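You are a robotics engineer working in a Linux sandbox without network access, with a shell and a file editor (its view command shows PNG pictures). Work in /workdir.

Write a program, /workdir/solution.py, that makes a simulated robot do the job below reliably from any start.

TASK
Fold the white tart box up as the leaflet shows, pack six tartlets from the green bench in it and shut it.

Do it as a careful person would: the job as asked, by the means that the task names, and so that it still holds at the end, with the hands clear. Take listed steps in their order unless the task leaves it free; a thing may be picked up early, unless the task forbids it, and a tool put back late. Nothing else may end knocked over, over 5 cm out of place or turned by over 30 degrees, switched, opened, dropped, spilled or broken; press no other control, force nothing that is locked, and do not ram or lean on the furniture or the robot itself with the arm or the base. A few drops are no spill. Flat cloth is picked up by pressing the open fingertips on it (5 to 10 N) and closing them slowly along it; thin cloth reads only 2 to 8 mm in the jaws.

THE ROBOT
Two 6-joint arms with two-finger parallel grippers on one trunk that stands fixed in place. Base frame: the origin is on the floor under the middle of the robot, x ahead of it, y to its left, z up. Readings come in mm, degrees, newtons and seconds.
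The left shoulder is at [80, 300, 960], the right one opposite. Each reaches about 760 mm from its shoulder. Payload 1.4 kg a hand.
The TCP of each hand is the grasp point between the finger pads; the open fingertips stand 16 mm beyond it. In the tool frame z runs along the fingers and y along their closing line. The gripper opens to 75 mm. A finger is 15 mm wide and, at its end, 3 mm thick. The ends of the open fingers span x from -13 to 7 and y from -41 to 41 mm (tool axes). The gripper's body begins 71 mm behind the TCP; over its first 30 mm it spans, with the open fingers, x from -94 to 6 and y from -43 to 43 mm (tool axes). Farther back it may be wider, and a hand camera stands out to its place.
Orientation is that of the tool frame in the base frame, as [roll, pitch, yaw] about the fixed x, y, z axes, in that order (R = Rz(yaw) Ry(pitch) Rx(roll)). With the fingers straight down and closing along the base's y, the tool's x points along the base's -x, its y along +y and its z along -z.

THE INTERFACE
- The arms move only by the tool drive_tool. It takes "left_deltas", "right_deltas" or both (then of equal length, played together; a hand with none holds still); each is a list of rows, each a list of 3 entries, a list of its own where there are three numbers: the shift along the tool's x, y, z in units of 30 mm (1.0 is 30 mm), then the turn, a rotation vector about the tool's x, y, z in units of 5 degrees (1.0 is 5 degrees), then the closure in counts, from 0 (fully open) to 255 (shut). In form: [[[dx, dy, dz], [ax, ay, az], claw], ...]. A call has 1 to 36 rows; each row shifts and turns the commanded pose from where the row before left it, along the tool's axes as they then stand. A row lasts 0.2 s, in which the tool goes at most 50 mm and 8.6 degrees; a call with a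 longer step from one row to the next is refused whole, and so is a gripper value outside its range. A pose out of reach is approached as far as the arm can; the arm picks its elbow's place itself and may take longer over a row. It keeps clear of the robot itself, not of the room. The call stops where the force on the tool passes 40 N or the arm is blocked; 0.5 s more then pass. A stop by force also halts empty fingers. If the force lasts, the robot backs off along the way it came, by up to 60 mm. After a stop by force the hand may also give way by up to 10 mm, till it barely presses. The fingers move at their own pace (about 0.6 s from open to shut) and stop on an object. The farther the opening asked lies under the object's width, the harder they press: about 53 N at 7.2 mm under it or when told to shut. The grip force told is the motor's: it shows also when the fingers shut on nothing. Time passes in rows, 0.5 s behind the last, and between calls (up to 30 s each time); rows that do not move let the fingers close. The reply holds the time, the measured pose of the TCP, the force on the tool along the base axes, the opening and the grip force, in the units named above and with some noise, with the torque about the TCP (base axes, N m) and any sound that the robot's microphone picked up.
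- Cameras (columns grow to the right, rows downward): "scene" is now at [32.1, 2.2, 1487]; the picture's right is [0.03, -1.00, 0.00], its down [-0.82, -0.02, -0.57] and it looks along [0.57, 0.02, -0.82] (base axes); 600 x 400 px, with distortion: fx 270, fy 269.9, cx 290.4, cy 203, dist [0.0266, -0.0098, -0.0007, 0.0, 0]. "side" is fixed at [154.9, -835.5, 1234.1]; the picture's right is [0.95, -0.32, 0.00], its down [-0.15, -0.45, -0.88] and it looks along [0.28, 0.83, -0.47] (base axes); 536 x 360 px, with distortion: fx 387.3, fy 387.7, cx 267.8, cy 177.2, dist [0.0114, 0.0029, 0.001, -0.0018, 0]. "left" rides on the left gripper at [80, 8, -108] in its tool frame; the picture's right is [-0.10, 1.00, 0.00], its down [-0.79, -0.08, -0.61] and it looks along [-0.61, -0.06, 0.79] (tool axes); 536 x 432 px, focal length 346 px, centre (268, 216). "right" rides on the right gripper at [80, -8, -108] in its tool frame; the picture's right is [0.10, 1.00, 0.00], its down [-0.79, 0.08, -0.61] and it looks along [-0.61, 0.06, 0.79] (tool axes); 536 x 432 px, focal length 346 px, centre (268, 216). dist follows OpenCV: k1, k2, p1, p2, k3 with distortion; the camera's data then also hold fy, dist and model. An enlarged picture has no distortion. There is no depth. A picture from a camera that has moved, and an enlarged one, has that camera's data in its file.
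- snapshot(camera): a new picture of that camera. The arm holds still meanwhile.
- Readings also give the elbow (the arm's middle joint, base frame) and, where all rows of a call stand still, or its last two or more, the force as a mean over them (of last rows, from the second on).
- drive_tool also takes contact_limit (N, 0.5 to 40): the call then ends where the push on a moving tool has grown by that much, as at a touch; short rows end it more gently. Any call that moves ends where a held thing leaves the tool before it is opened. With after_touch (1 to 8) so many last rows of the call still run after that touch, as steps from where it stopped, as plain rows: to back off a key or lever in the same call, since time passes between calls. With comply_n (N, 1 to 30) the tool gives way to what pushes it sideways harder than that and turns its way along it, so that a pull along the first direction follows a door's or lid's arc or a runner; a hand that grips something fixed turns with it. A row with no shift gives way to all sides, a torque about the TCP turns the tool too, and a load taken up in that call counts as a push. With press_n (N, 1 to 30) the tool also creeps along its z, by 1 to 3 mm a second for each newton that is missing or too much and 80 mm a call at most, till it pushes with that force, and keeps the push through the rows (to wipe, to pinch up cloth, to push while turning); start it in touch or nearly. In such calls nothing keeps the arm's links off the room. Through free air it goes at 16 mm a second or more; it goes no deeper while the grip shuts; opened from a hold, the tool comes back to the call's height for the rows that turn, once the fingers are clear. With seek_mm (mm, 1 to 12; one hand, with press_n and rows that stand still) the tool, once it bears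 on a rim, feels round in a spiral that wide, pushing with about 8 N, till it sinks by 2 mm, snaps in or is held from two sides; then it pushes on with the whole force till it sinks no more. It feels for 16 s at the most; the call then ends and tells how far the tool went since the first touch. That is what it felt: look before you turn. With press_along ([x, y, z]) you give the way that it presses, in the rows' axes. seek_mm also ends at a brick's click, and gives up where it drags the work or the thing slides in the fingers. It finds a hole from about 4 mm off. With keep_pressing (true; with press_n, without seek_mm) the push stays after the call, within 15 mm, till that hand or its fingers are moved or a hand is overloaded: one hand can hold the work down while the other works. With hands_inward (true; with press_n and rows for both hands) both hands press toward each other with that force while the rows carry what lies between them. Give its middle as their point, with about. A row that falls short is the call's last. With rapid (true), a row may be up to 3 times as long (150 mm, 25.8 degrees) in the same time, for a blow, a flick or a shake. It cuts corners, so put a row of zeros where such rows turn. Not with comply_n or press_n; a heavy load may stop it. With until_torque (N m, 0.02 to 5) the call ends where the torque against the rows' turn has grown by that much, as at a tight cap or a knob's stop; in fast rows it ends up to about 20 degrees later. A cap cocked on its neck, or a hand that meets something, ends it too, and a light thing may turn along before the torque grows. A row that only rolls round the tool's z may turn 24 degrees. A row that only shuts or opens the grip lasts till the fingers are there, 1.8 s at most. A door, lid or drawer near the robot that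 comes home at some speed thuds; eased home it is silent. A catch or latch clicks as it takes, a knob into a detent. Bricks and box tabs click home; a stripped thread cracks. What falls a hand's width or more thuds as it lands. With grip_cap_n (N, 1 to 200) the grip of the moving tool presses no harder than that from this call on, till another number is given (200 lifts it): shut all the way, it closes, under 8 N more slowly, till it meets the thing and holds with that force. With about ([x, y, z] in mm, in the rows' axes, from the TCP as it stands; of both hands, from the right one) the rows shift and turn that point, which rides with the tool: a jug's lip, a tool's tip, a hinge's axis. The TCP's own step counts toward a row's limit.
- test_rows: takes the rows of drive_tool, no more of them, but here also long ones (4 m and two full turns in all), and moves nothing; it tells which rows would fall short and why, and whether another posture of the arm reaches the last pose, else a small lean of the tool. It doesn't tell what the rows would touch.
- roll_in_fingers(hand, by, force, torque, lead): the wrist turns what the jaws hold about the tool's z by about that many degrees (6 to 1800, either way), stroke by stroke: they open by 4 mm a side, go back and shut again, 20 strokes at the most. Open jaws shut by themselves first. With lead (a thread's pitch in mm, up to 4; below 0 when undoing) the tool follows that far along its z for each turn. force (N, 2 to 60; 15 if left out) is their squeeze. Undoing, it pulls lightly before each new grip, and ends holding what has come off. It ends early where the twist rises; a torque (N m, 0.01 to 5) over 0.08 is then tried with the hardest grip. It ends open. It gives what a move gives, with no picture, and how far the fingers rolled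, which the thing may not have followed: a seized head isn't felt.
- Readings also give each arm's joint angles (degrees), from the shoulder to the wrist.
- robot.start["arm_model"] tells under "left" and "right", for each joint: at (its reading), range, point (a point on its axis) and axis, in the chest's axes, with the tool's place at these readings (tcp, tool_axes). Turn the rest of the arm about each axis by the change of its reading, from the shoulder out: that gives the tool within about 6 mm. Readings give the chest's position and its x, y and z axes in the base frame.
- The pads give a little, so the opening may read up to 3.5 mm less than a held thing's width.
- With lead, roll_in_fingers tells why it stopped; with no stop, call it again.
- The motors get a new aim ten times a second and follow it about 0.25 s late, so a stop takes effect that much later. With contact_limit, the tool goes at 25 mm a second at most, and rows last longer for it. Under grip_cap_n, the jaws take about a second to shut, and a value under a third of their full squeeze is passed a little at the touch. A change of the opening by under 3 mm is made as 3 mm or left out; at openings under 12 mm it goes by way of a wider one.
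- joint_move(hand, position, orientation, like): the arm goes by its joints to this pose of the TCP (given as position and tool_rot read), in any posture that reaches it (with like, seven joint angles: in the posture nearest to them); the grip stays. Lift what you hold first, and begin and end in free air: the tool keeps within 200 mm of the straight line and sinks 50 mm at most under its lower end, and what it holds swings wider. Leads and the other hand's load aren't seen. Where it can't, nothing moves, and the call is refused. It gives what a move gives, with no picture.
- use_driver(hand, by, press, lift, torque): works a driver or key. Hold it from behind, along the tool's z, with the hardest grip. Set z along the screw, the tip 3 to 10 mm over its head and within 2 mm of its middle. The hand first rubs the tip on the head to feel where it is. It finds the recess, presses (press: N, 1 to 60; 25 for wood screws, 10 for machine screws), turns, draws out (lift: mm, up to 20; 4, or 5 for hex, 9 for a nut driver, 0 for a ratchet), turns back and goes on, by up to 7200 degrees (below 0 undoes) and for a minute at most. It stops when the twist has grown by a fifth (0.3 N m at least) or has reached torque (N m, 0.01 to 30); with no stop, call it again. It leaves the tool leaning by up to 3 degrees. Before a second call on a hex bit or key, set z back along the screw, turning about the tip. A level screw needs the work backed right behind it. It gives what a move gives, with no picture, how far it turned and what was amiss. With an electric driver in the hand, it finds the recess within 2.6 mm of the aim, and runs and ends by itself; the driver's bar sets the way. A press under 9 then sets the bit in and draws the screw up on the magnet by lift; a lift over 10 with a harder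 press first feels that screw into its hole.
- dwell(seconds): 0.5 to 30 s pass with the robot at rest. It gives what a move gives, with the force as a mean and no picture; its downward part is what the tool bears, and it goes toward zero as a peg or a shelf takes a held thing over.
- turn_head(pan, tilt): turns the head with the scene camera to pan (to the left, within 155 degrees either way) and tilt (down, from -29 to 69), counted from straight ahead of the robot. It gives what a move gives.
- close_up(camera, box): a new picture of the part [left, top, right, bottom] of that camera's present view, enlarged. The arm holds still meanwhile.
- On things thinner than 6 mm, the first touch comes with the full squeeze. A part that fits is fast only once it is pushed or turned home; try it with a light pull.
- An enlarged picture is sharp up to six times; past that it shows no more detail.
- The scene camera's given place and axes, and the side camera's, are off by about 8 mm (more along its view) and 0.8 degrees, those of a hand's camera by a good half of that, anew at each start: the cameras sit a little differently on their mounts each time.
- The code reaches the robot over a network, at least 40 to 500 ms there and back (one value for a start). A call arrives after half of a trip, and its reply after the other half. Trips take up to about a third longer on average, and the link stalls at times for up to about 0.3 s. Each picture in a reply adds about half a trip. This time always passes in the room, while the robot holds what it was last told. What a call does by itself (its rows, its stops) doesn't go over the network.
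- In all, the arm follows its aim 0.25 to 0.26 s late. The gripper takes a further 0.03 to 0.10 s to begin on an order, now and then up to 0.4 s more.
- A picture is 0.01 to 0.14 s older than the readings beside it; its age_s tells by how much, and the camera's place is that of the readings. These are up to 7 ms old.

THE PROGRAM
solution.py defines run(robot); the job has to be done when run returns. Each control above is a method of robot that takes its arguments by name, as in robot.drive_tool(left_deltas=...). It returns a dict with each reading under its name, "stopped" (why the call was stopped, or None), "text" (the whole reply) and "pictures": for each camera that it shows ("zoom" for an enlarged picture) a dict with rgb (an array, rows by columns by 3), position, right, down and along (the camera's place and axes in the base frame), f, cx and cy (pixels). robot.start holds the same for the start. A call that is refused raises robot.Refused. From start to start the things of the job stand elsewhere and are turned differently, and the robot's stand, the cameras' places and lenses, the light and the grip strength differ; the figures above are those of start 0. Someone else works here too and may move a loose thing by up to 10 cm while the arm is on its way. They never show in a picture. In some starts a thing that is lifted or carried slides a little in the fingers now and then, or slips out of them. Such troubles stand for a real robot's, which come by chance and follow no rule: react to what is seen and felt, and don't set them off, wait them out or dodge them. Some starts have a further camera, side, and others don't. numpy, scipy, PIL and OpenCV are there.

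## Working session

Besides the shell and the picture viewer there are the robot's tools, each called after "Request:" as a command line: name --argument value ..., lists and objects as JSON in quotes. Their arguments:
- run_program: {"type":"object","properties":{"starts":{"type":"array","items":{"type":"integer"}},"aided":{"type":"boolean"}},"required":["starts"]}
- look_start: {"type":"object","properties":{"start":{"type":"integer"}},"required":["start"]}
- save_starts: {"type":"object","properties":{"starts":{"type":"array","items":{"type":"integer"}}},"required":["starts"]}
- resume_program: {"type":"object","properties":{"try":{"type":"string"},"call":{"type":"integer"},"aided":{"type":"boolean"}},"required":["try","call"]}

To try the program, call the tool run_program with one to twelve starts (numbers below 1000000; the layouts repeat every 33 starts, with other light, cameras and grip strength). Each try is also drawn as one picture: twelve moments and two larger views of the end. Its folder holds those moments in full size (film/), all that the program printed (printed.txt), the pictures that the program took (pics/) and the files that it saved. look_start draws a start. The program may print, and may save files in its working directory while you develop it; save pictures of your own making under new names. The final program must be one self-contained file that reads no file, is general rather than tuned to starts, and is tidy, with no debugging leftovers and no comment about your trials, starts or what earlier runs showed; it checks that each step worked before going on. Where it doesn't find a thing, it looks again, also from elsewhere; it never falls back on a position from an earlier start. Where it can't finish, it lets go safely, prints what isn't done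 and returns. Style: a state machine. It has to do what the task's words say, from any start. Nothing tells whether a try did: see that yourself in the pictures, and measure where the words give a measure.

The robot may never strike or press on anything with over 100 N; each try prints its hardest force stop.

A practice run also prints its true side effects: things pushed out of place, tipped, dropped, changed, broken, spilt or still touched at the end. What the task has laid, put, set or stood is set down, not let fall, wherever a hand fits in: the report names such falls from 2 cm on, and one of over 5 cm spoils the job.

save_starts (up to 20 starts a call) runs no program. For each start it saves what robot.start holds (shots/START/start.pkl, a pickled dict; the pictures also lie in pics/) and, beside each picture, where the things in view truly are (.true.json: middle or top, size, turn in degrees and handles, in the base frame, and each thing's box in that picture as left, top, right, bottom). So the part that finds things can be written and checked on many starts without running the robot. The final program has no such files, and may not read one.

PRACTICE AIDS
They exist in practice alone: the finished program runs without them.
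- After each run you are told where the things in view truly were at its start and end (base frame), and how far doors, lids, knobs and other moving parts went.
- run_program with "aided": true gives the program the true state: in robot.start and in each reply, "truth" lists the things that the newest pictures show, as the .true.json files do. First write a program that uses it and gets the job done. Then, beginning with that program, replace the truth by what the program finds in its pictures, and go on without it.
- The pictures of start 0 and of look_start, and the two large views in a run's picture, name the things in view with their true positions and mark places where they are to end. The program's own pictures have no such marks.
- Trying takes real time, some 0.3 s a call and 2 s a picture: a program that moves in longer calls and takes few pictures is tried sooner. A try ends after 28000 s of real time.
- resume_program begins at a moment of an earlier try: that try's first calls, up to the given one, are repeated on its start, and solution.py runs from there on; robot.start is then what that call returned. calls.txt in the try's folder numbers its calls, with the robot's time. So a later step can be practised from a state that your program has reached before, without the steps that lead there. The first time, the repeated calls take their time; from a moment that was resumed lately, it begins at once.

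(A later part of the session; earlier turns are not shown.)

Request:
run_program --starts '[2,3,4,5,8,9,10,11,12,13]' --aided true

```text
start 2: the program ran to its end; ended at 1088 s after 585 calls; force stops 1, the hardest at 186 N; side effects: tart box is still touched; tart box left back ear is still touched; picture: runs/096_start2/film.png
truly, at the start (base frame, mm): white tart box middle [498.0, -97.0, 751.0], turned 155.0 degrees; tartlet middle [509.0, 169.0, 760.0], turned 8.0 degrees; white tart box inside top [498.0, -98.0, 753.0], turned 155.0 degrees; tartlet middle [633.0, 124.0, 760.0], turned 95.0 degrees; tartlet middle [434.0, 290.0, 760.0], turned -71.0 degrees; tartlet middle [429.0, 132.0, 760.0], turned -114.0 degrees; tartlet middle [674.0, 217.0, 760.0], turned 90.0 degrees; tartlet middle [524.0, 272.0, 760.0], turned 36.0 degrees; white tart box right side middle [382.0, -43.0, 751.0], turned to 0.0 degrees (shut 90.0, open 0.0); white tart box right back ear middle [338.0, -137.0, 751.0], turned to 0.0 degrees (shut 90.0, open 0.0); white tart box right front ear middle [426.0, 52.0, 751.0], turned to -0.0 degrees (shut 90.0, open 0.0); white tart box right lid wing middle [305.0, -234.0, 751.0], turned to 0.0 degrees (shut 90.0, open 0.0); white tart box back wall middle [455.0, -191.0, 751.0], turned to -0.0 degrees (shut 90.0, open 0.0); white tart box front wall middle [542.0, -3.0, 751.0], turned to -0.0 degrees (shut 90.0, open 0.0); white tart box wall top middle [554.0, 23.0, 751.0], turned to -0.0 degrees (shut 90.0, open 0.0); white tart box lid middle [413.0, -280.0, 751.0], turned to -0.0 degrees (shut 90.0, open 0.0)
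truly, at the end (base frame, mm): white tart box middle [419.0, -214.0, 751.0], turned -170.0 degrees; tartlet middle [509.0, 169.0, 760.0], turned 8.0 degrees; white tart box inside top [419.0, -216.0, 753.0], turned -170.0 degrees; tartlet middle [633.0, 124.0, 760.0], turned 95.0 degrees; tartlet middle [434.0, 290.0, 760.0], turned -71.0 degrees; tartlet middle [429.0, 132.0, 760.0], turned -114.0 degrees; tartlet middle [674.0, 217.0, 760.0], turned 90.0 degrees; tartlet middle [524.0, 272.0, 760.0], turned 36.0 degrees; white tart box left side middle [522.0, -195.0, 776.0], turned to 86.3 degrees (shut 90.0, open 0.0); white tart box left back ear middle [545.0, -296.0, 776.0], turned to -7.5 degrees (shut 90.0, open 0.0); white tart box left front ear middle [480.0, -118.0, 778.0], turned to 74.5 degrees (shut 90.0, open 0.0); white tart box back wall middle [437.0, -316.0, 751.0], turned to 0.0 degrees (shut 90.0, open 0.0); white tart box front wall middle [400.0, -112.0, 752.0], turned to 0.3 degrees (shut 90.0, open 0.0); white tart box wall top middle [395.0, -85.0, 752.0], turned to 0.2 degrees (shut 90.0, open 0.0); white tart box inner wall middle [392.0, -72.0, 774.0], turned to 65.4 degrees (shut 90.0, open 0.0); white tart box right front ear middle [320.0, -154.0, 785.0], turned to 87.5 degrees (shut 90.0, open 0.0)
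truly, parts that move: white tart box right side turns from 90 (shut) to 0 (open) degrees: 0 at the start, 0 to 138.7 on the way, 68 at the end; white tart box right back ear turns from 90 (shut) to 0 (open) degrees: 0 at the start, -6.3 to 0 on the way, -0.8 at the end; white tart box right front ear turns from 90 (shut) to 0 (open) degrees: -0 at the start, -6.1 to 149.8 on the way, 87.5 at the end; white tart box right lid wing turns from 90 (shut) to 0 (open) degrees: 0 at the start, 0 to 0 on the way, -0 at the end; white tart box back wall turns from 90 (shut) to 0 (open) degrees: -0 at the start, -1 to 0.7 on the way, 0 at the end; white tart box front wall turns from 90 (shut) to 0 (open) degrees: -0 at the start, -2.1 to 6.8 on the way, 0.3 at the end; white tart box wall top turns from 90 (shut) to 0 (open) degrees: -0 at the start, -0.6 to 13.9 on the way, 0.2 at the end; white tart box lid turns from 90 (shut) to 0 (open) degrees: -0 at the start, -0.1 to 0.1 on the way, 0 at the end
Setback in folding the far side: a row fell short
Setback in locking the front wall: stopped in row 6 (right hand): the force on the tool passed its limit at 186 N (the readings are from after the stop); the commanded pose is now the measured one
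Setback in locking the front wall: the box cannot be made out
Setback in locking the front wall: the box cannot be made out
Setback in locking the front wall: the box cannot be made out
Setback in locking the front wall: the box cannot be made out

start 3: the program ran to its end; ended at 1682 s after 856 calls; force stops 0; side effects: tartlet broken; picture: runs/096_start3/film.png
truly, at the start (base frame, mm): white tart box middle [481.0, -333.0, 751.0], turned 166.0 degrees; tartlet middle [402.0, -39.0, 760.0], turned -19.0 degrees; white tart box inside top [480.0, -335.0, 753.0], turned 166.0 degrees; tartlet middle [615.0, -25.0, 760.0], turned 70.0 degrees; tartlet middle [506.0, 59.0, 760.0], turned 91.0 degrees; tartlet middle [404.0, 90.0, 760.0], turned 53.0 degrees; tartlet middle [543.0, -107.0, 760.0], turned -107.0 degrees; tartlet middle [478.0, -26.0, 760.0], turned -9.0 degrees; white tart box right front ear middle [381.0, -201.0, 751.0], turned to -0.0 degrees (shut 90.0, open 0.0); white tart box right side middle [356.0, -303.0, 751.0], turned to 0.0 degrees (shut 90.0, open 0.0); white tart box front wall middle [505.0, -232.0, 751.0], turned to -0.0 degrees (shut 90.0, open 0.0); white tart box wall top middle [512.0, -205.0, 751.0], turned to -0.0 degrees (shut 90.0, open 0.0); white tart box inner wall middle [518.0, -179.0, 751.0], turned to -0.0 degrees (shut 90.0, open 0.0); white tart box right back ear middle [332.0, -403.0, 751.0], turned to 0.0 degrees (shut 90.0, open 0.0); white tart box back wall middle [456.0, -434.0, 751.0], turned to -0.0 degrees (shut 90.0, open 0.0); white tart box left front ear middle [630.0, -262.0, 751.0], turned to -0.0 degrees (shut 90.0, open 0.0)
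truly, at the end (base frame, mm): white tart box middle [407.0, -127.0, 751.0], turned 171.0 degrees; tartlet middle [354.0, -91.0, 763.0], turned -78.0 degrees; white tart box inside top [407.0, -129.0, 753.0], turned 171.0 degrees; tartlet middle [411.0, -101.0, 763.0], turned -14.0 degrees; tartlet middle [346.0, -149.0, 763.0], turned -175.0 degrees; tartlet middle [460.0, -170.0, 763.0], turned 30.0 degrees; tartlet middle [466.0, -113.0, 763.0], turned 115.0 degrees; tartlet middle [403.0, -161.0, 763.0], turned 24.0 degrees; blue cooling block middle [325.0, 645.0, 785.0], turned 0.0 degrees; white carrier base middle [120.0, 750.0, 805.0], turned 0.0 degrees; white tart box right back ear middle [320.0, -191.0, 776.0], turned to 89.4 degrees (shut 90.0, open 0.0); white tart box back wall middle [395.0, -207.0, 776.0], turned to 87.4 degrees (shut 90.0, open 0.0); green top plate middle [325.0, 795.0, 760.0], turned 0.0 degrees; white tart box left back ear middle [471.0, -214.0, 775.0], turned to 89.5 degrees (shut 90.0, open 0.0); white tart box right lid wing middle [308.0, -116.0, 782.0], turned to 89.3 degrees (shut 90.0, open 0.0); white tart box lid middle [406.0, -135.0, 801.0], turned to 92.4 degrees (shut 90.0, open 0.0)
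truly, parts that move: white tart box right front ear turns from 90 (shut) to 0 (open) degrees: -0 at the start, -4.5 to 149.5 on the way, 89.6 at the end; white tart box right side turns from 90 (shut) to 0 (open) degrees: 0 at the start, 0 to 137.6 on the way, 89.2 at the end; white tart box front wall turns from 90 (shut) to 0 (open) degrees: -0 at the start, -2.2 to 90.7 on the way, 89.6 at the end; white tart box wall top turns from 90 (shut) to 0 (open) degrees: -0 at the start, -0.2 to 83 on the way, 76.7 at the end; white tart box inner wall turns from 90 (shut) to 0 (open) degrees: -0 at the start, -0 to 126.8 on the way, 102.3 at the end; white tart box right back ear turns from 90 (shut) to 0 (open) degrees: 0 at the start, -4.6 to 154.3 on the way, 89.4 at the end; white tart box back wall turns from 90 (shut) to 0 (open) degrees: -0 at the start, -0.3 to 90.6 on the way, 87.4 at the end; white tart box left front ear turns from 90 (shut) to 0 (open) degrees: -0 at the start, -32.7 to 141.8 on the way, 89.6 at the end
Setback in folding the far side: stopped in row 11 (right hand): the held thing left the tool; the commanded pose is now the measured one
The box is folded, packed and shut.

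start 4: the program ran to its end; ended at 1720 s after 935 calls; force stops 0; side effects: none; picture: runs/096_start4/film.png
truly, at the start (base frame, mm): white tart box middle [515.0, -202.0, 751.0], turned 163.0 degrees; tartlet middle [428.0, 64.0, 760.0], turned -86.0 degrees; white tart box inside top [514.0, -204.0, 753.0], turned 163.0 degrees; tartlet middle [449.0, 178.0, 760.0], turned -37.0 degrees; tartlet middle [541.0, 63.0, 760.0], turned 5.0 degrees; tartlet middle [539.0, 182.0, 760.0], turned 37.0 degrees; tartlet middle [635.0, 71.0, 760.0], turned 66.0 degrees; tartlet middle [719.0, 111.0, 760.0], turned 80.0 degrees; white tart box right side middle [392.0, -165.0, 751.0], turned to 0.0 degrees (shut 90.0, open 0.0); white tart box right back ear middle [362.0, -264.0, 751.0], turned to 0.0 degrees (shut 90.0, open 0.0); white tart box right front ear middle [422.0, -65.0, 751.0], turned to -0.0 degrees (shut 90.0, open 0.0); white tart box back wall middle [485.0, -302.0, 751.0], turned to -0.0 degrees (shut 90.0, open 0.0); white tart box right lid wing middle [342.0, -365.0, 751.0], turned to 0.0 degrees (shut 90.0, open 0.0); white tart box front wall middle [545.0, -103.0, 751.0], turned to -0.0 degrees (shut 90.0, open 0.0); white tart box wall top middle [553.0, -76.0, 751.0], turned to -0.0 degrees (shut 90.0, open 0.0); white tart box inner wall middle [561.0, -50.0, 751.0], turned to -0.0 degrees (shut 90.0, open 0.0)
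truly, at the end (base frame, mm): white tart box middle [439.0, -158.0, 751.0], turned 177.0 degrees; tartlet middle [497.0, -192.0, 763.0], turned -109.0 degrees; white tart box inside top [439.0, -160.0, 753.0], turned 177.0 degrees; tartlet middle [386.0, -123.0, 763.0], turned -64.0 degrees; tartlet middle [379.0, -183.0, 763.0], turned -30.0 degrees; tartlet middle [499.0, -139.0, 763.0], turned -8.0 degrees; tartlet middle [439.0, -192.0, 763.0], turned -14.0 degrees; tartlet middle [444.0, -130.0, 763.0], turned 11.0 degrees; white tart box right back ear middle [359.0, -231.0, 776.0], turned to 89.4 degrees (shut 90.0, open 0.0); blue cooling block middle [375.0, 745.0, 785.0], turned 0.0 degrees; white tart box back wall middle [435.0, -239.0, 776.0], turned to 87.4 degrees (shut 90.0, open 0.0); white tart box right lid wing middle [339.0, -158.0, 781.0], turned to 89.9 degrees (shut 90.0, open 0.0); white tart box right side middle [335.0, -153.0, 776.0], turned to 90.0 degrees (shut 90.0, open 0.0); white tart box lid middle [439.0, -166.0, 800.0], turned to 92.7 degrees (shut 90.0, open 0.0); white tart box left back ear middle [512.0, -238.0, 776.0], turned to 89.4 degrees (shut 90.0, open 0.0); white carrier base middle [170.0, 850.0, 805.0], turned 0.0 degrees
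truly, parts that move: white tart box right side turns from 90 (shut) to 0 (open) degrees: 0 at the start, 0 to 132.4 on the way, 90 at the end; white tart box right back ear turns from 90 (shut) to 0 (open) degrees: 0 at the start, 0 to 155.6 on the way, 89.4 at the end; white tart box right front ear turns from 90 (shut) to 0 (open) degrees: -0 at the start, -0.7 to 148.1 on the way, 89.6 at the end; white tart box back wall turns from 90 (shut) to 0 (open) degrees: -0 at the start, -1.1 to 90.6 on the way, 87.4 at the end; white tart box right lid wing turns from 90 (shut) to 0 (open) degrees: 0 at the start, -0.6 to 152.8 on the way, 89.9 at the end; white tart box front wall turns from 90 (shut) to 0 (open) degrees: -0 at the start, -2.6 to 90.7 on the way, 89.6 at the end; white tart box wall top turns from 90 (shut) to 0 (open) degrees: -0 at the start, -0.7 to 81.5 on the way, 76.3 at the end; white tart box inner wall turns from 90 (shut) to 0 (open) degrees: -0 at the start, -0 to 125.7 on the way, 102.7 at the end
Setback in folding the far side: there is no clear way for the hand
Setback in shutting the box: the flap did not go in behind the front wall
The box is folded, packed and shut.

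start 5: the program ran to its end; ended at 1573 s after 814 calls; force stops 0; side effects: none; picture: runs/096_start5/film.png
truly, at the start (base frame, mm): white tart box middle [403.0, -221.0, 751.0], turned -167.0 degrees; tartlet middle [299.0, 14.0, 760.0], turned -63.0 degrees; white tart box inside top [404.0, -222.0, 753.0], turned -167.0 degrees; tartlet middle [409.0, 150.0, 760.0], turned 35.0 degrees; tartlet middle [420.0, 21.0, 760.0], turned -13.0 degrees; tartlet middle [513.0, 25.0, 760.0], turned 80.0 degrees; tartlet middle [320.0, 112.0, 760.0], turned -67.0 degrees; tartlet middle [596.0, 35.0, 760.0], turned 140.0 degrees; white tart box front wall middle [381.0, -119.0, 751.0], turned to -0.0 degrees (shut 90.0, open 0.0); white tart box wall top middle [374.0, -92.0, 751.0], turned to -0.0 degrees (shut 90.0, open 0.0); white tart box right front ear middle [255.0, -146.0, 751.0], turned to -0.0 degrees (shut 90.0, open 0.0); white tart box right side middle [278.0, -249.0, 751.0], turned to 0.0 degrees (shut 90.0, open 0.0); white tart box inner wall middle [369.0, -65.0, 751.0], turned to -0.0 degrees (shut 90.0, open 0.0); white tart box back wall middle [426.0, -322.0, 751.0], turned to -0.0 degrees (shut 90.0, open 0.0); white tart box left front ear middle [506.0, -90.0, 751.0], turned to -0.0 degrees (shut 90.0, open 0.0); white tart box left side middle [529.0, -192.0, 751.0], turned to 0.0 degrees (shut 90.0, open 0.0)
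truly, at the end (base frame, mm): white tart box middle [409.0, -121.0, 751.0], turned 173.0 degrees; tartlet middle [417.0, -93.0, 763.0], turned 169.0 degrees; white tart box inside top [409.0, -123.0, 753.0], turned 173.0 degrees; tartlet middle [467.0, -105.0, 763.0], turned 5.0 degrees; tartlet middle [350.0, -142.0, 763.0], turned -82.0 degrees; tartlet middle [406.0, -150.0, 763.0], turned -54.0 degrees; tartlet middle [465.0, -162.0, 763.0], turned -47.0 degrees; tartlet middle [358.0, -88.0, 763.0], turned -46.0 degrees; blue cooling block middle [275.0, 695.0, 785.0], turned 0.0 degrees; white tart box right back ear middle [324.0, -188.0, 776.0], turned to 89.4 degrees (shut 90.0, open 0.0); white tart box back wall middle [400.0, -201.0, 776.0], turned to 87.3 degrees (shut 90.0, open 0.0); forked post middle [320.0, -830.0, 793.0], turned -90.0 degrees; white tart box left back ear middle [476.0, -206.0, 775.0], turned to 89.5 degrees (shut 90.0, open 0.0); green top plate middle [275.0, 845.0, 760.0], turned 0.0 degrees; apple ring middle [423.0, -805.0, 760.0], turned -90.0 degrees; white tart box right lid wing middle [310.0, -114.0, 783.0], turned to 91.2 degrees (shut 90.0, open 0.0)
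truly, parts that move: white tart box front wall turns from 90 (shut) to 0 (open) degrees: -0 at the start, -2.5 to 90.7 on the way, 89.5 at the end; white tart box wall top turns from 90 (shut) to 0 (open) degrees: -0 at the start, -0.4 to 83.2 on the way, 78.6 at the end; white tart box right front ear turns from 90 (shut) to 0 (open) degrees: -0 at the start, -12.1 to 148.3 on the way, 89.6 at the end; white tart box right side turns from 90 (shut) to 0 (open) degrees: 0 at the start, 0 to 141.8 on the way, 89.7 at the end; white tart box inner wall turns from 90 (shut) to 0 (open) degrees: -0 at the start, -0 to 126 on the way, 100.4 at the end; white tart box back wall turns from 90 (shut) to 0 (open) degrees: -0 at the start, -1.2 to 90.6 on the way, 87.3 at the end; white tart box left front ear turns from 90 (shut) to 0 (open) degrees: -0 at the start, -27.8 to 149.1 on the way, 89.6 at the end; white tart box left side turns from 90 (shut) to 0 (open) degrees: 0 at the start, 0 to 148 on the way, 91.1 at the end
Setback in folding the inner wall: the box is not where it was
Setback in folding the inner wall: the box is not where it was
The box is folded, packed and shut.

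start 8: the program ran to its end; ended at 2467 s after 1109 calls; force stops 0; side effects: tartlet broken; picture: runs/096_start8/film.png
truly, at the start (base frame, mm): white tart box middle [431.0, -85.0, 751.0], turned -175.0 degrees; tartlet middle [410.0, 164.0, 760.0], turned -93.0 degrees; white tart box inside top [432.0, -87.0, 753.0], turned -175.0 degrees; tartlet middle [369.0, 243.0, 760.0], turned -29.0 degrees; tartlet middle [496.0, 162.0, 760.0], turned -4.0 degrees; tartlet middle [609.0, 134.0, 760.0], turned 52.0 degrees; tartlet middle [622.0, 251.0, 760.0], turned 101.0 degrees; tartlet middle [453.0, 249.0, 760.0], turned 42.0 degrees; white tart box right side middle [303.0, -96.0, 751.0], turned to 0.0 degrees (shut 90.0, open 0.0); white tart box right back ear middle [312.0, -199.0, 751.0], turned to 0.0 degrees (shut 90.0, open 0.0); white tart box right front ear middle [294.0, 8.0, 751.0], turned to -0.0 degrees (shut 90.0, open 0.0); white tart box front wall middle [422.0, 18.0, 751.0], turned to -0.0 degrees (shut 90.0, open 0.0); white tart box back wall middle [441.0, -188.0, 751.0], turned to -0.0 degrees (shut 90.0, open 0.0); white tart box wall top middle [420.0, 46.0, 751.0], turned to -0.0 degrees (shut 90.0, open 0.0); white tart box inner wall middle [417.0, 73.0, 751.0], turned to -0.0 degrees (shut 90.0, open 0.0); white tart box right lid wing middle [332.0, -300.0, 751.0], turned to 0.0 degrees (shut 90.0, open 0.0)
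truly, at the end (base frame, mm): white tart box middle [412.0, -126.0, 751.0], turned 177.0 degrees; tartlet middle [466.0, -94.0, 763.0], turned -136.0 degrees; white tart box inside top [412.0, -128.0, 753.0], turned 177.0 degrees; tartlet middle [345.0, -91.0, 763.0], turned -11.0 degrees; tartlet middle [339.0, -142.0, 763.0], turned -86.0 degrees; tartlet middle [470.0, -162.0, 763.0], turned 76.0 degrees; tartlet middle [408.0, -87.0, 763.0], turned 84.0 degrees; tartlet middle [405.0, -162.0, 763.0], turned 12.0 degrees; forked post middle [370.0, -680.0, 793.0], turned -90.0 degrees; white tart box right lid wing middle [309.0, -193.0, 859.0], turned to 89.5 degrees (shut 90.0, open 0.0); white tart box lid middle [407.0, -217.0, 861.0], turned to 54.3 degrees (shut 90.0, open 0.0); forked post middle [370.0, -750.0, 793.0], turned -90.0 degrees; apple ring middle [473.0, -656.0, 760.0], turned -90.0 degrees; white tart box lid flap middle [409.0, -179.0, 928.0], turned to 89.1 degrees (shut 90.0, open 0.0); white tart box right back ear middle [332.0, -197.0, 775.0], turned to 90.4 degrees (shut 90.0, open 0.0); white tart box back wall middle [407.0, -221.0, 771.0], turned to 50.5 degrees (shut 90.0, open 0.0)
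truly, parts that move: white tart box right side turns from 90 (shut) to 0 (open) degrees: 0 at the start, 0 to 138.2 on the way, 91.3 at the end; white tart box right back ear turns from 90 (shut) to 0 (open) degrees: 0 at the start, -5.6 to 154.4 on the way, 90.4 at the end; white tart box right front ear turns from 90 (shut) to 0 (open) degrees: -0 at the start, -5.5 to 149.3 on the way, 89.6 at the end; white tart box front wall turns from 90 (shut) to 0 (open) degrees: -0 at the start, -3.8 to 90.6 on the way, 89.5 at the end; white tart box back wall turns from 90 (shut) to 0 (open) degrees: -0 at the start, -0.6 to 90.6 on the way, 50.5 at the end; white tart box wall top turns from 90 (shut) to 0 (open) degrees: -0 at the start, -0.3 to 86 on the way, 80 at the end; white tart box inner wall turns from 90 (shut) to 0 (open) degrees: -0 at the start, -0 to 126 on the way, 99 at the end; white tart box right lid wing turns from 90 (shut) to 0 (open) degrees: 0 at the start, 0 to 155 on the way, 89.5 at the end
Setback in shutting the box: the flap did not go in behind the front wall
Setback in shutting the box: the flap did not go in behind the front wall
Setback in shutting the box: the lid does not stand as it should
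Not done: shutting the box

start 9: the program ran to its end; ended at 1700 s after 852 calls; force stops 0; side effects: none; picture: runs/096_start9/film.png
truly, at the start (base frame, mm): white tart box middle [452.0, -283.0, 751.0], turned -173.0 degrees; tartlet middle [382.0, 63.0, 760.0], turned -44.0 degrees; white tart box inside top [452.0, -285.0, 753.0], turned -173.0 degrees; tartlet middle [598.0, -58.0, 760.0], turned 65.0 degrees; tartlet middle [479.0, -25.0, 760.0], turned 4.0 degrees; tartlet middle [388.0, -32.0, 760.0], turned -104.0 degrees; tartlet middle [485.0, 54.0, 760.0], turned 42.0 degrees; tartlet middle [569.0, 34.0, 760.0], turned 137.0 degrees; white tart box right front ear middle [312.0, -194.0, 751.0], turned to -0.0 degrees (shut 90.0, open 0.0); white tart box right side middle [324.0, -298.0, 751.0], turned to 0.0 degrees (shut 90.0, open 0.0); white tart box front wall middle [440.0, -180.0, 751.0], turned to -0.0 degrees (shut 90.0, open 0.0); white tart box right back ear middle [336.0, -401.0, 751.0], turned to 0.0 degrees (shut 90.0, open 0.0); white tart box wall top middle [437.0, -152.0, 751.0], turned to -0.0 degrees (shut 90.0, open 0.0); white tart box inner wall middle [434.0, -125.0, 751.0], turned to -0.0 degrees (shut 90.0, open 0.0); white tart box back wall middle [464.0, -386.0, 751.0], turned to -0.0 degrees (shut 90.0, open 0.0); white tart box right lid wing middle [358.0, -501.0, 751.0], turned to 0.0 degrees (shut 90.0, open 0.0)
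truly, at the end (base frame, mm): white tart box middle [379.0, -210.0, 751.0], turned 176.0 degrees; tartlet middle [319.0, -187.0, 763.0], turned 64.0 degrees; white tart box inside top [378.0, -211.0, 753.0], turned 176.0 degrees; tartlet middle [383.0, -180.0, 763.0], turned -48.0 degrees; tartlet middle [320.0, -241.0, 763.0], turned 119.0 degrees; tartlet middle [437.0, -250.0, 763.0], turned -24.0 degrees; tartlet middle [440.0, -186.0, 763.0], turned 7.0 degrees; tartlet middle [379.0, -243.0, 763.0], turned 32.0 degrees; blue cooling block middle [325.0, 645.0, 785.0], turned 0.0 degrees; white tart box right back ear middle [296.0, -280.0, 776.0], turned to 89.4 degrees (shut 90.0, open 0.0); white tart box back wall middle [372.0, -290.0, 776.0], turned to 87.4 degrees (shut 90.0, open 0.0); white tart box right lid wing middle [279.0, -206.0, 783.0], turned to 90.9 degrees (shut 90.0, open 0.0); white tart box left back ear middle [448.0, -291.0, 775.0], turned to 89.5 degrees (shut 90.0, open 0.0); white tart box right side middle [275.0, -202.0, 776.0], turned to 89.1 degrees (shut 90.0, open 0.0); white tart box lid middle [378.0, -217.0, 802.0], turned to 91.6 degrees (shut 90.0, open 0.0); white carrier base middle [120.0, 750.0, 805.0], turned 0.0 degrees
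truly, parts that move: white tart box right front ear turns from 90 (shut) to 0 (open) degrees: -0 at the start, -0.1 to 149.7 on the way, 89.6 at the end; white tart box right side turns from 90 (shut) to 0 (open) degrees: 0 at the start, 0 to 133.1 on the way, 89.1 at the end; white tart box front wall turns from 90 (shut) to 0 (open) degrees: -0 at the start, -5.1 to 90.6 on the way, 89.5 at the end; white tart box right back ear turns from 90 (shut) to 0 (open) degrees: 0 at the start, 0 to 154.3 on the way, 89.4 at the end; white tart box wall top turns from 90 (shut) to 0 (open) degrees: -0 at the start, -0.7 to 84.2 on the way, 79 at the end; white tart box inner wall turns from 90 (shut) to 0 (open) degrees: -0 at the start, -0 to 126.8 on the way, 100 at the end; white tart box back wall turns from 90 (shut) to 0 (open) degrees: -0 at the start, -1.2 to 90.6 on the way, 87.4 at the end; white tart box right lid wing turns from 90 (shut) to 0 (open) degrees: 0 at the start, 0 to 156 on the way, 90.9 at the end
Setback in shutting the box: the flap does not fold under
The box is folded, packed and shut.

start 10: the program ran to its end; ended at 1797 s after 929 calls; force stops 0; side effects: none; picture: runs/096_start10/film.png
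truly, at the start (base frame, mm): white tart box middle [375.0, -112.0, 751.0], turned -169.0 degrees; tartlet middle [541.0, 260.0, 760.0], turned 131.0 degrees; white tart box inside top [376.0, -114.0, 753.0], turned -169.0 degrees; tartlet middle [318.0, 173.0, 760.0], turned -93.0 degrees; tartlet middle [553.0, 175.0, 760.0], turned 94.0 degrees; tartlet middle [387.0, 250.0, 760.0], turned 16.0 degrees; tartlet middle [390.0, 175.0, 760.0], turned -10.0 degrees; tartlet middle [304.0, 290.0, 760.0], turned -63.0 degrees; white tart box right front ear middle [230.0, -33.0, 751.0], turned to -0.0 degrees (shut 90.0, open 0.0); white tart box front wall middle [356.0, -10.0, 751.0], turned to -0.0 degrees (shut 90.0, open 0.0); white tart box wall top middle [351.0, 17.0, 751.0], turned to -0.0 degrees (shut 90.0, open 0.0); white tart box inner wall middle [346.0, 44.0, 751.0], turned to -0.0 degrees (shut 90.0, open 0.0); white tart box right side middle [249.0, -136.0, 751.0], turned to 0.0 degrees (shut 90.0, open 0.0); white tart box left front ear middle [482.0, 15.0, 751.0], turned to -0.0 degrees (shut 90.0, open 0.0); white tart box right back ear middle [269.0, -237.0, 751.0], turned to 0.0 degrees (shut 90.0, open 0.0); white tart box back wall middle [395.0, -214.0, 751.0], turned to -0.0 degrees (shut 90.0, open 0.0)
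truly, at the end (base frame, mm): white tart box middle [417.0, -129.0, 751.0], turned 177.0 degrees; tartlet middle [472.0, -107.0, 763.0], turned -120.0 degrees; white tart box inside top [417.0, -131.0, 753.0], turned 177.0 degrees; tartlet middle [360.0, -99.0, 763.0], turned -3.0 degrees; tartlet middle [359.0, -152.0, 763.0], turned -119.0 degrees; tartlet middle [471.0, -164.0, 763.0], turned -45.0 degrees; tartlet middle [412.0, -100.0, 763.0], turned 67.0 degrees; tartlet middle [417.0, -161.0, 763.0], turned -20.0 degrees; forked post middle [270.0, -680.0, 793.0], turned -90.0 degrees; apple ring middle [373.0, -656.0, 760.0], turned -90.0 degrees; forked post middle [270.0, -750.0, 793.0], turned -90.0 degrees; apple ring middle [462.0, -656.0, 760.0], turned -90.0 degrees; small blue board middle [417.0, -700.0, 753.0], turned -90.0 degrees; apple ring middle [373.0, -744.0, 760.0], turned -90.0 degrees; white tart box right back ear middle [336.0, -201.0, 776.0], turned to 89.4 degrees (shut 90.0, open 0.0); white tart box back wall middle [412.0, -209.0, 776.0], turned to 87.4 degrees (shut 90.0, open 0.0)
truly, parts that move: white tart box right front ear turns from 90 (shut) to 0 (open) degrees: -0 at the start, -11.1 to 149.5 on the way, 89.6 at the end; white tart box front wall turns from 90 (shut) to 0 (open) degrees: -0 at the start, -4.2 to 90.6 on the way, 89.5 at the end; white tart box wall top turns from 90 (shut) to 0 (open) degrees: -0 at the start, -0.5 to 85.4 on the way, 80 at the end; white tart box inner wall turns from 90 (shut) to 0 (open) degrees: -0 at the start, -0 to 126.2 on the way, 99 at the end; white tart box right side turns from 90 (shut) to 0 (open) degrees: 0 at the start, 0 to 141.4 on the way, 89.5 at the end; white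 tart box left front ear turns from 90 (shut) to 0 (open) degrees: -0 at the start, -27.8 to 143.6 on the way, 89.6 at the end; white tart box right back ear turns from 90 (shut) to 0 (open) degrees: 0 at the start, -11.3 to 153.9 on the way, 89.4 at the end; white tart box back wall turns from 90 (shut) to 0 (open) degrees: -0 at the start, -0.3 to 90.6 on the way, 87.4 at the end
Setback in shutting the box: the lid does not stand as it should
Setback in shutting the box: the lid does not stand as it should
Setback in shutting the box: the lid does not stand as it should
Setback in shutting the box: the lid does not stand as it should
The box is folded, packed and shut.

start 11: the program ran to its end; ended at 1951 s after 819 calls; force stops 0; side effects: tartlet broken; picture: runs/096_start11/film.png
truly, at the start (base frame, mm): white tart box middle [450.0, -313.0, 751.0], turned -172.0 degrees; tartlet middle [486.0, -63.0, 760.0], turned 9.0 degrees; white tart box inside top [450.0, -315.0, 753.0], turned -172.0 degrees; tartlet middle [562.0, 69.0, 760.0], turned 85.0 degrees; tartlet middle [466.0, 38.0, 760.0], turned 14.0 degrees; tartlet middle [371.0, 61.0, 760.0], turned -33.0 degrees; tartlet middle [584.0, -56.0, 760.0], turned 99.0 degrees; tartlet middle [402.0, -58.0, 760.0], turned -98.0 degrees; white tart box right front ear middle [308.0, -227.0, 751.0], turned to -0.0 degrees (shut 90.0, open 0.0); white tart box right side middle [322.0, -331.0, 751.0], turned to 0.0 degrees (shut 90.0, open 0.0); white tart box front wall middle [435.0, -210.0, 751.0], turned to -0.0 degrees (shut 90.0, open 0.0); white tart box wall top middle [432.0, -183.0, 751.0], turned to -0.0 degrees (shut 90.0, open 0.0); white tart box inner wall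 middle [428.0, -156.0, 751.0], turned to -0.0 degrees (shut 90.0, open 0.0); white tart box right back ear middle [337.0, -433.0, 751.0], turned to 0.0 degrees (shut 90.0, open 0.0); white tart box back wall middle [464.0, -416.0, 751.0], turned to -0.0 degrees (shut 90.0, open 0.0); white tart box left front ear middle [563.0, -191.0, 751.0], turned to -0.0 degrees (shut 90.0, open 0.0)
truly, at the end (base frame, mm): white tart box middle [416.0, -133.0, 751.0], turned 173.0 degrees; tartlet middle [363.0, -99.0, 763.0], turned -87.0 degrees; white tart box inside top [415.0, -135.0, 753.0], turned 173.0 degrees; tartlet middle [423.0, -104.0, 763.0], turned 133.0 degrees; tartlet middle [476.0, -120.0, 763.0], turned -120.0 degrees; tartlet middle [415.0, -163.0, 763.0], turned 9.0 degrees; tartlet middle [471.0, -178.0, 763.0], turned 42.0 degrees; tartlet middle [357.0, -156.0, 763.0], turned 2.0 degrees; blue cooling block middle [325.0, 645.0, 785.0], turned 0.0 degrees; white tart box right back ear middle [330.0, -199.0, 776.0], turned to 89.4 degrees (shut 90.0, open 0.0); white carrier base middle [120.0, 750.0, 805.0], turned 0.0 degrees; white tart box back wall middle [405.0, -213.0, 776.0], turned to 87.1 degrees (shut 90.0, open 0.0); green top plate middle [325.0, 795.0, 760.0], turned 0.0 degrees; white tart box left back ear middle [481.0, -218.0, 775.0], turned to 89.6 degrees (shut 90.0, open 0.0); white tart box right lid wing middle [317.0, -124.0, 786.0], turned to 91.7 degrees (shut 90.0, open 0.0); white tart box lid middle [415.0, -141.0, 805.0], turned to 89.3 degrees (shut 90.0, open 0.0)
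truly, parts that move: white tart box right front ear turns from 90 (shut) to 0 (open) degrees: -0 at the start, -12.9 to 149.9 on the way, 89.6 at the end; white tart box right side turns from 90 (shut) to 0 (open) degrees: 0 at the start, 0 to 142.2 on the way, 89.7 at the end; white tart box front wall turns from 90 (shut) to 0 (open) degrees: -0 at the start, -0.5 to 90.6 on the way, 89.5 at the end; white tart box wall top turns from 90 (shut) to 0 (open) degrees: -0 at the start, -0.6 to 83.4 on the way, 78.8 at the end; white tart box inner wall turns from 90 (shut) to 0 (open) degrees: -0 at the start, -0 to 126.7 on the way, 100.2 at the end; white tart box right back ear turns from 90 (shut) to 0 (open) degrees: 0 at the start, -13.1 to 154.2 on the way, 89.4 at the end; white tart box back wall turns from 90 (shut) to 0 (open) degrees: -0 at the start, -0.8 to 90.6 on the way, 87.1 at the end; white tart box left front ear turns from 90 (shut) to 0 (open) degrees: -0 at the start, -25.3 to 148.8 on the way, 89.6 at the end
The box is folded, packed and shut.

start 12: the program ran to its end; ended at 2364 s after 1185 calls; force stops 0; side effects: none; picture: runs/096_start12/film.png
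truly, at the start (base frame, mm): white tart box middle [403.0, -213.0, 751.0], turned -173.0 degrees; tartlet middle [432.0, 67.0, 760.0], turned -5.0 degrees; white tart box inside top [404.0, -214.0, 753.0], turned -173.0 degrees; tartlet middle [360.0, 149.0, 760.0], turned -22.0 degrees; tartlet middle [605.0, 158.0, 760.0], turned 108.0 degrees; tartlet middle [358.0, 46.0, 760.0], turned -66.0 degrees; tartlet middle [440.0, 155.0, 760.0], turned 30.0 degrees; tartlet middle [531.0, 3.0, 760.0], turned 43.0 degrees; white tart box right front ear middle [262.0, -125.0, 751.0], turned to -0.0 degrees (shut 90.0, open 0.0); white tart box right side middle [276.0, -229.0, 751.0], turned to 0.0 degrees (shut 90.0, open 0.0); white tart box front wall middle [390.0, -110.0, 751.0], turned to -0.0 degrees (shut 90.0, open 0.0); white tart box wall top middle [386.0, -82.0, 751.0], turned to -0.0 degrees (shut 90.0, open 0.0); white tart box inner wall middle [383.0, -55.0, 751.0], turned to -0.0 degrees (shut 90.0, open 0.0); white tart box right back ear middle [289.0, -332.0, 751.0], turned to 0.0 degrees (shut 90.0, open 0.0); white tart box back wall middle [417.0, -316.0, 751.0], turned to -0.0 degrees (shut 90.0, open 0.0); white tart box left front ear middle [517.0, -92.0, 751.0], turned to -0.0 degrees (shut 90.0, open 0.0)
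truly, at the end (base frame, mm): white tart box middle [470.0, -130.0, 751.0], turned -178.0 degrees; tartlet middle [457.0, -90.0, 763.0], turned 88.0 degrees; white tart box inside top [470.0, -132.0, 753.0], turned -178.0 degrees; tartlet middle [532.0, -154.0, 763.0], turned 22.0 degrees; tartlet middle [400.0, -145.0, 763.0], turned -102.0 degrees; tartlet middle [517.0, -85.0, 763.0], turned -73.0 degrees; tartlet middle [400.0, -92.0, 763.0], turned -39.0 degrees; tartlet middle [467.0, -160.0, 763.0], turned 106.0 degrees; white tart box right lid wing middle [373.0, -207.0, 859.0], turned to 89.0 degrees (shut 90.0, open 0.0); blue cooling block middle [275.0, 745.0, 785.0], turned 0.0 degrees; forked post middle [320.0, -780.0, 793.0], turned -90.0 degrees; white tart box lid middle [473.0, -222.0, 861.0], turned to 54.0 degrees (shut 90.0, open 0.0); white tart box right back ear middle [397.0, -209.0, 776.0], turned to 89.2 degrees (shut 90.0, open 0.0); white tart box lid flap middle [472.0, -185.0, 926.0], turned to 93.7 degrees (shut 90.0, open 0.0); apple ring middle [423.0, -756.0, 760.0], turned -90.0 degrees; white tart box back wall middle [473.0, -225.0, 770.0], turned to 50.1 degrees (shut 90.0, open 0.0)
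truly, parts that move: white tart box right front ear turns from 90 (shut) to 0 (open) degrees: -0 at the start, -14.6 to 149.7 on the way, 89.6 at the end; white tart box right side turns from 90 (shut) to 0 (open) degrees: 0 at the start, 0 to 143 on the way, 91 at the end; white tart box front wall turns from 90 (shut) to 0 (open) degrees: -0 at the start, -1.6 to 90.7 on the way, 89.6 at the end; white tart box wall top turns from 90 (shut) to 0 (open) degrees: -0 at the start, -0.2 to 83 on the way, 76.1 at the end; white tart box inner wall turns from 90 (shut) to 0 (open) degrees: -0 at the start, -0 to 127.3 on the way, 102.8 at the end; white tart box right back ear turns from 90 (shut) to 0 (open) degrees: 0 at the start, -14.8 to 154.3 on the way, 89.2 at the end; white tart box back wall turns from 90 (shut) to 0 (open) degrees: -0 at the start, -1.1 to 90.6 on the way, 50.1 at the end; white tart box left front ear turns from 90 (shut) to 0 (open) degrees: -0 at the start, -29.4 to 146.2 on the way, 89.6 at the end
Setback in folding the far side: a row fell short
Setback in shutting the box: the flap does not fold under
Setback in shutting the box: the flap does not fold under
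Not done: shutting the box

start 13: the program ran to its end; ended at 1808 s after 735 calls; force stops 0; side effects: none; picture: runs/096_start13/film.png
truly, at the start (base frame, mm): white tart box middle [480.0, -104.0, 751.0], turned 168.0 degrees; tartlet middle [590.0, 126.0, 760.0], turned 77.0 degrees; white tart box inside top [479.0, -105.0, 753.0], turned 168.0 degrees; tartlet middle [697.0, 173.0, 760.0], turned 84.0 degrees; tartlet middle [487.0, 215.0, 760.0], turned 31.0 degrees; tartlet middle [401.0, 248.0, 760.0], turned -76.0 degrees; tartlet middle [341.0, 103.0, 760.0], turned -89.0 degrees; tartlet middle [490.0, 125.0, 760.0], turned -10.0 degrees; white tart box right side middle [354.0, -76.0, 751.0], turned to 0.0 degrees (shut 90.0, open 0.0); white tart box right back ear middle [332.0, -177.0, 751.0], turned to 0.0 degrees (shut 90.0, open 0.0); white tart box right front ear middle [377.0, 27.0, 751.0], turned to -0.0 degrees (shut 90.0, open 0.0); white tart box inner wall middle [514.0, 52.0, 751.0], turned to -0.0 degrees (shut 90.0, open 0.0); white tart box wall top middle [508.0, 25.0, 751.0], turned to -0.0 degrees (shut 90.0, open 0.0); white tart box right lid wing middle [320.0, -279.0, 751.0], turned to 0.0 degrees (shut 90.0, open 0.0); white tart box front wall middle [502.0, -2.0, 751.0], turned to -0.0 degrees (shut 90.0, open 0.0); white tart box back wall middle [457.0, -205.0, 751.0], turned to -0.0 degrees (shut 90.0, open 0.0)
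truly, at the end (base frame, mm): white tart box middle [413.0, -134.0, 751.0], turned 169.0 degrees; tartlet middle [464.0, -175.0, 763.0], turned -68.0 degrees; white tart box inside top [412.0, -136.0, 753.0], turned 169.0 degrees; tartlet middle [362.0, -93.0, 763.0], turned -94.0 degrees; tartlet middle [349.0, -153.0, 763.0], turned -87.0 degrees; tartlet middle [473.0, -119.0, 763.0], turned 37.0 degrees; tartlet middle [423.0, -104.0, 763.0], turned 95.0 degrees; tartlet middle [408.0, -165.0, 763.0], turned -13.0 degrees; forked post middle [370.0, -730.0, 793.0], turned -90.0 degrees; white tart box right back ear middle [323.0, -194.0, 776.0], turned to 89.4 degrees (shut 90.0, open 0.0); white tart box back wall middle [398.0, -213.0, 776.0], turned to 87.4 degrees (shut 90.0, open 0.0); apple ring middle [473.0, -706.0, 760.0], turned -90.0 degrees; blue cooling block middle [325.0, 795.0, 785.0], turned 0.0 degrees; forked post middle [370.0, -800.0, 793.0], turned -90.0 degrees; white tart box left back ear middle [473.0, -223.0, 776.0], turned to 89.5 degrees (shut 90.0, open 0.0); white tart box right lid wing middle [315.0, -119.0, 783.0], turned to 91.8 degrees (shut 90.0, open 0.0)
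truly, parts that move: white tart box right side turns from 90 (shut) to 0 (open) degrees: 0 at the start, 0 to 137.1 on the way, 89.2 at the end; white tart box right back ear turns from 90 (shut) to 0 (open) degrees: 0 at the start, -3.9 to 154.1 on the way, 89.4 at the end; white tart box right front ear turns from 90 (shut) to 0 (open) degrees: -0 at the start, -3.8 to 149.8 on the way, 89.6 at the end; white tart box inner wall turns from 90 (shut) to 0 (open) degrees: -0 at the start, -0 to 127 on the way, 101.2 at the end; white tart box wall top turns from 90 (shut) to 0 (open) degrees: -0 at the start, -0.4 to 86 on the way, 77.8 at the end; white tart box right lid wing turns from 90 (shut) to 0 (open) degrees: 0 at the start, 0 to 155.3 on the way, 91.8 at the end; white tart box front wall turns from 90 (shut) to 0 (open) degrees: -0 at the start, -0.9 to 90.7 on the way, 89.6 at the end; white tart box back wall turns from 90 (shut) to 0 (open) degrees: -0 at the start, -0.4 to 90.6 on the way, 87.4 at the end
Setback in packing the six tartlets: the jaws did not close on the tartlet
The box is folded, packed and shut.
```

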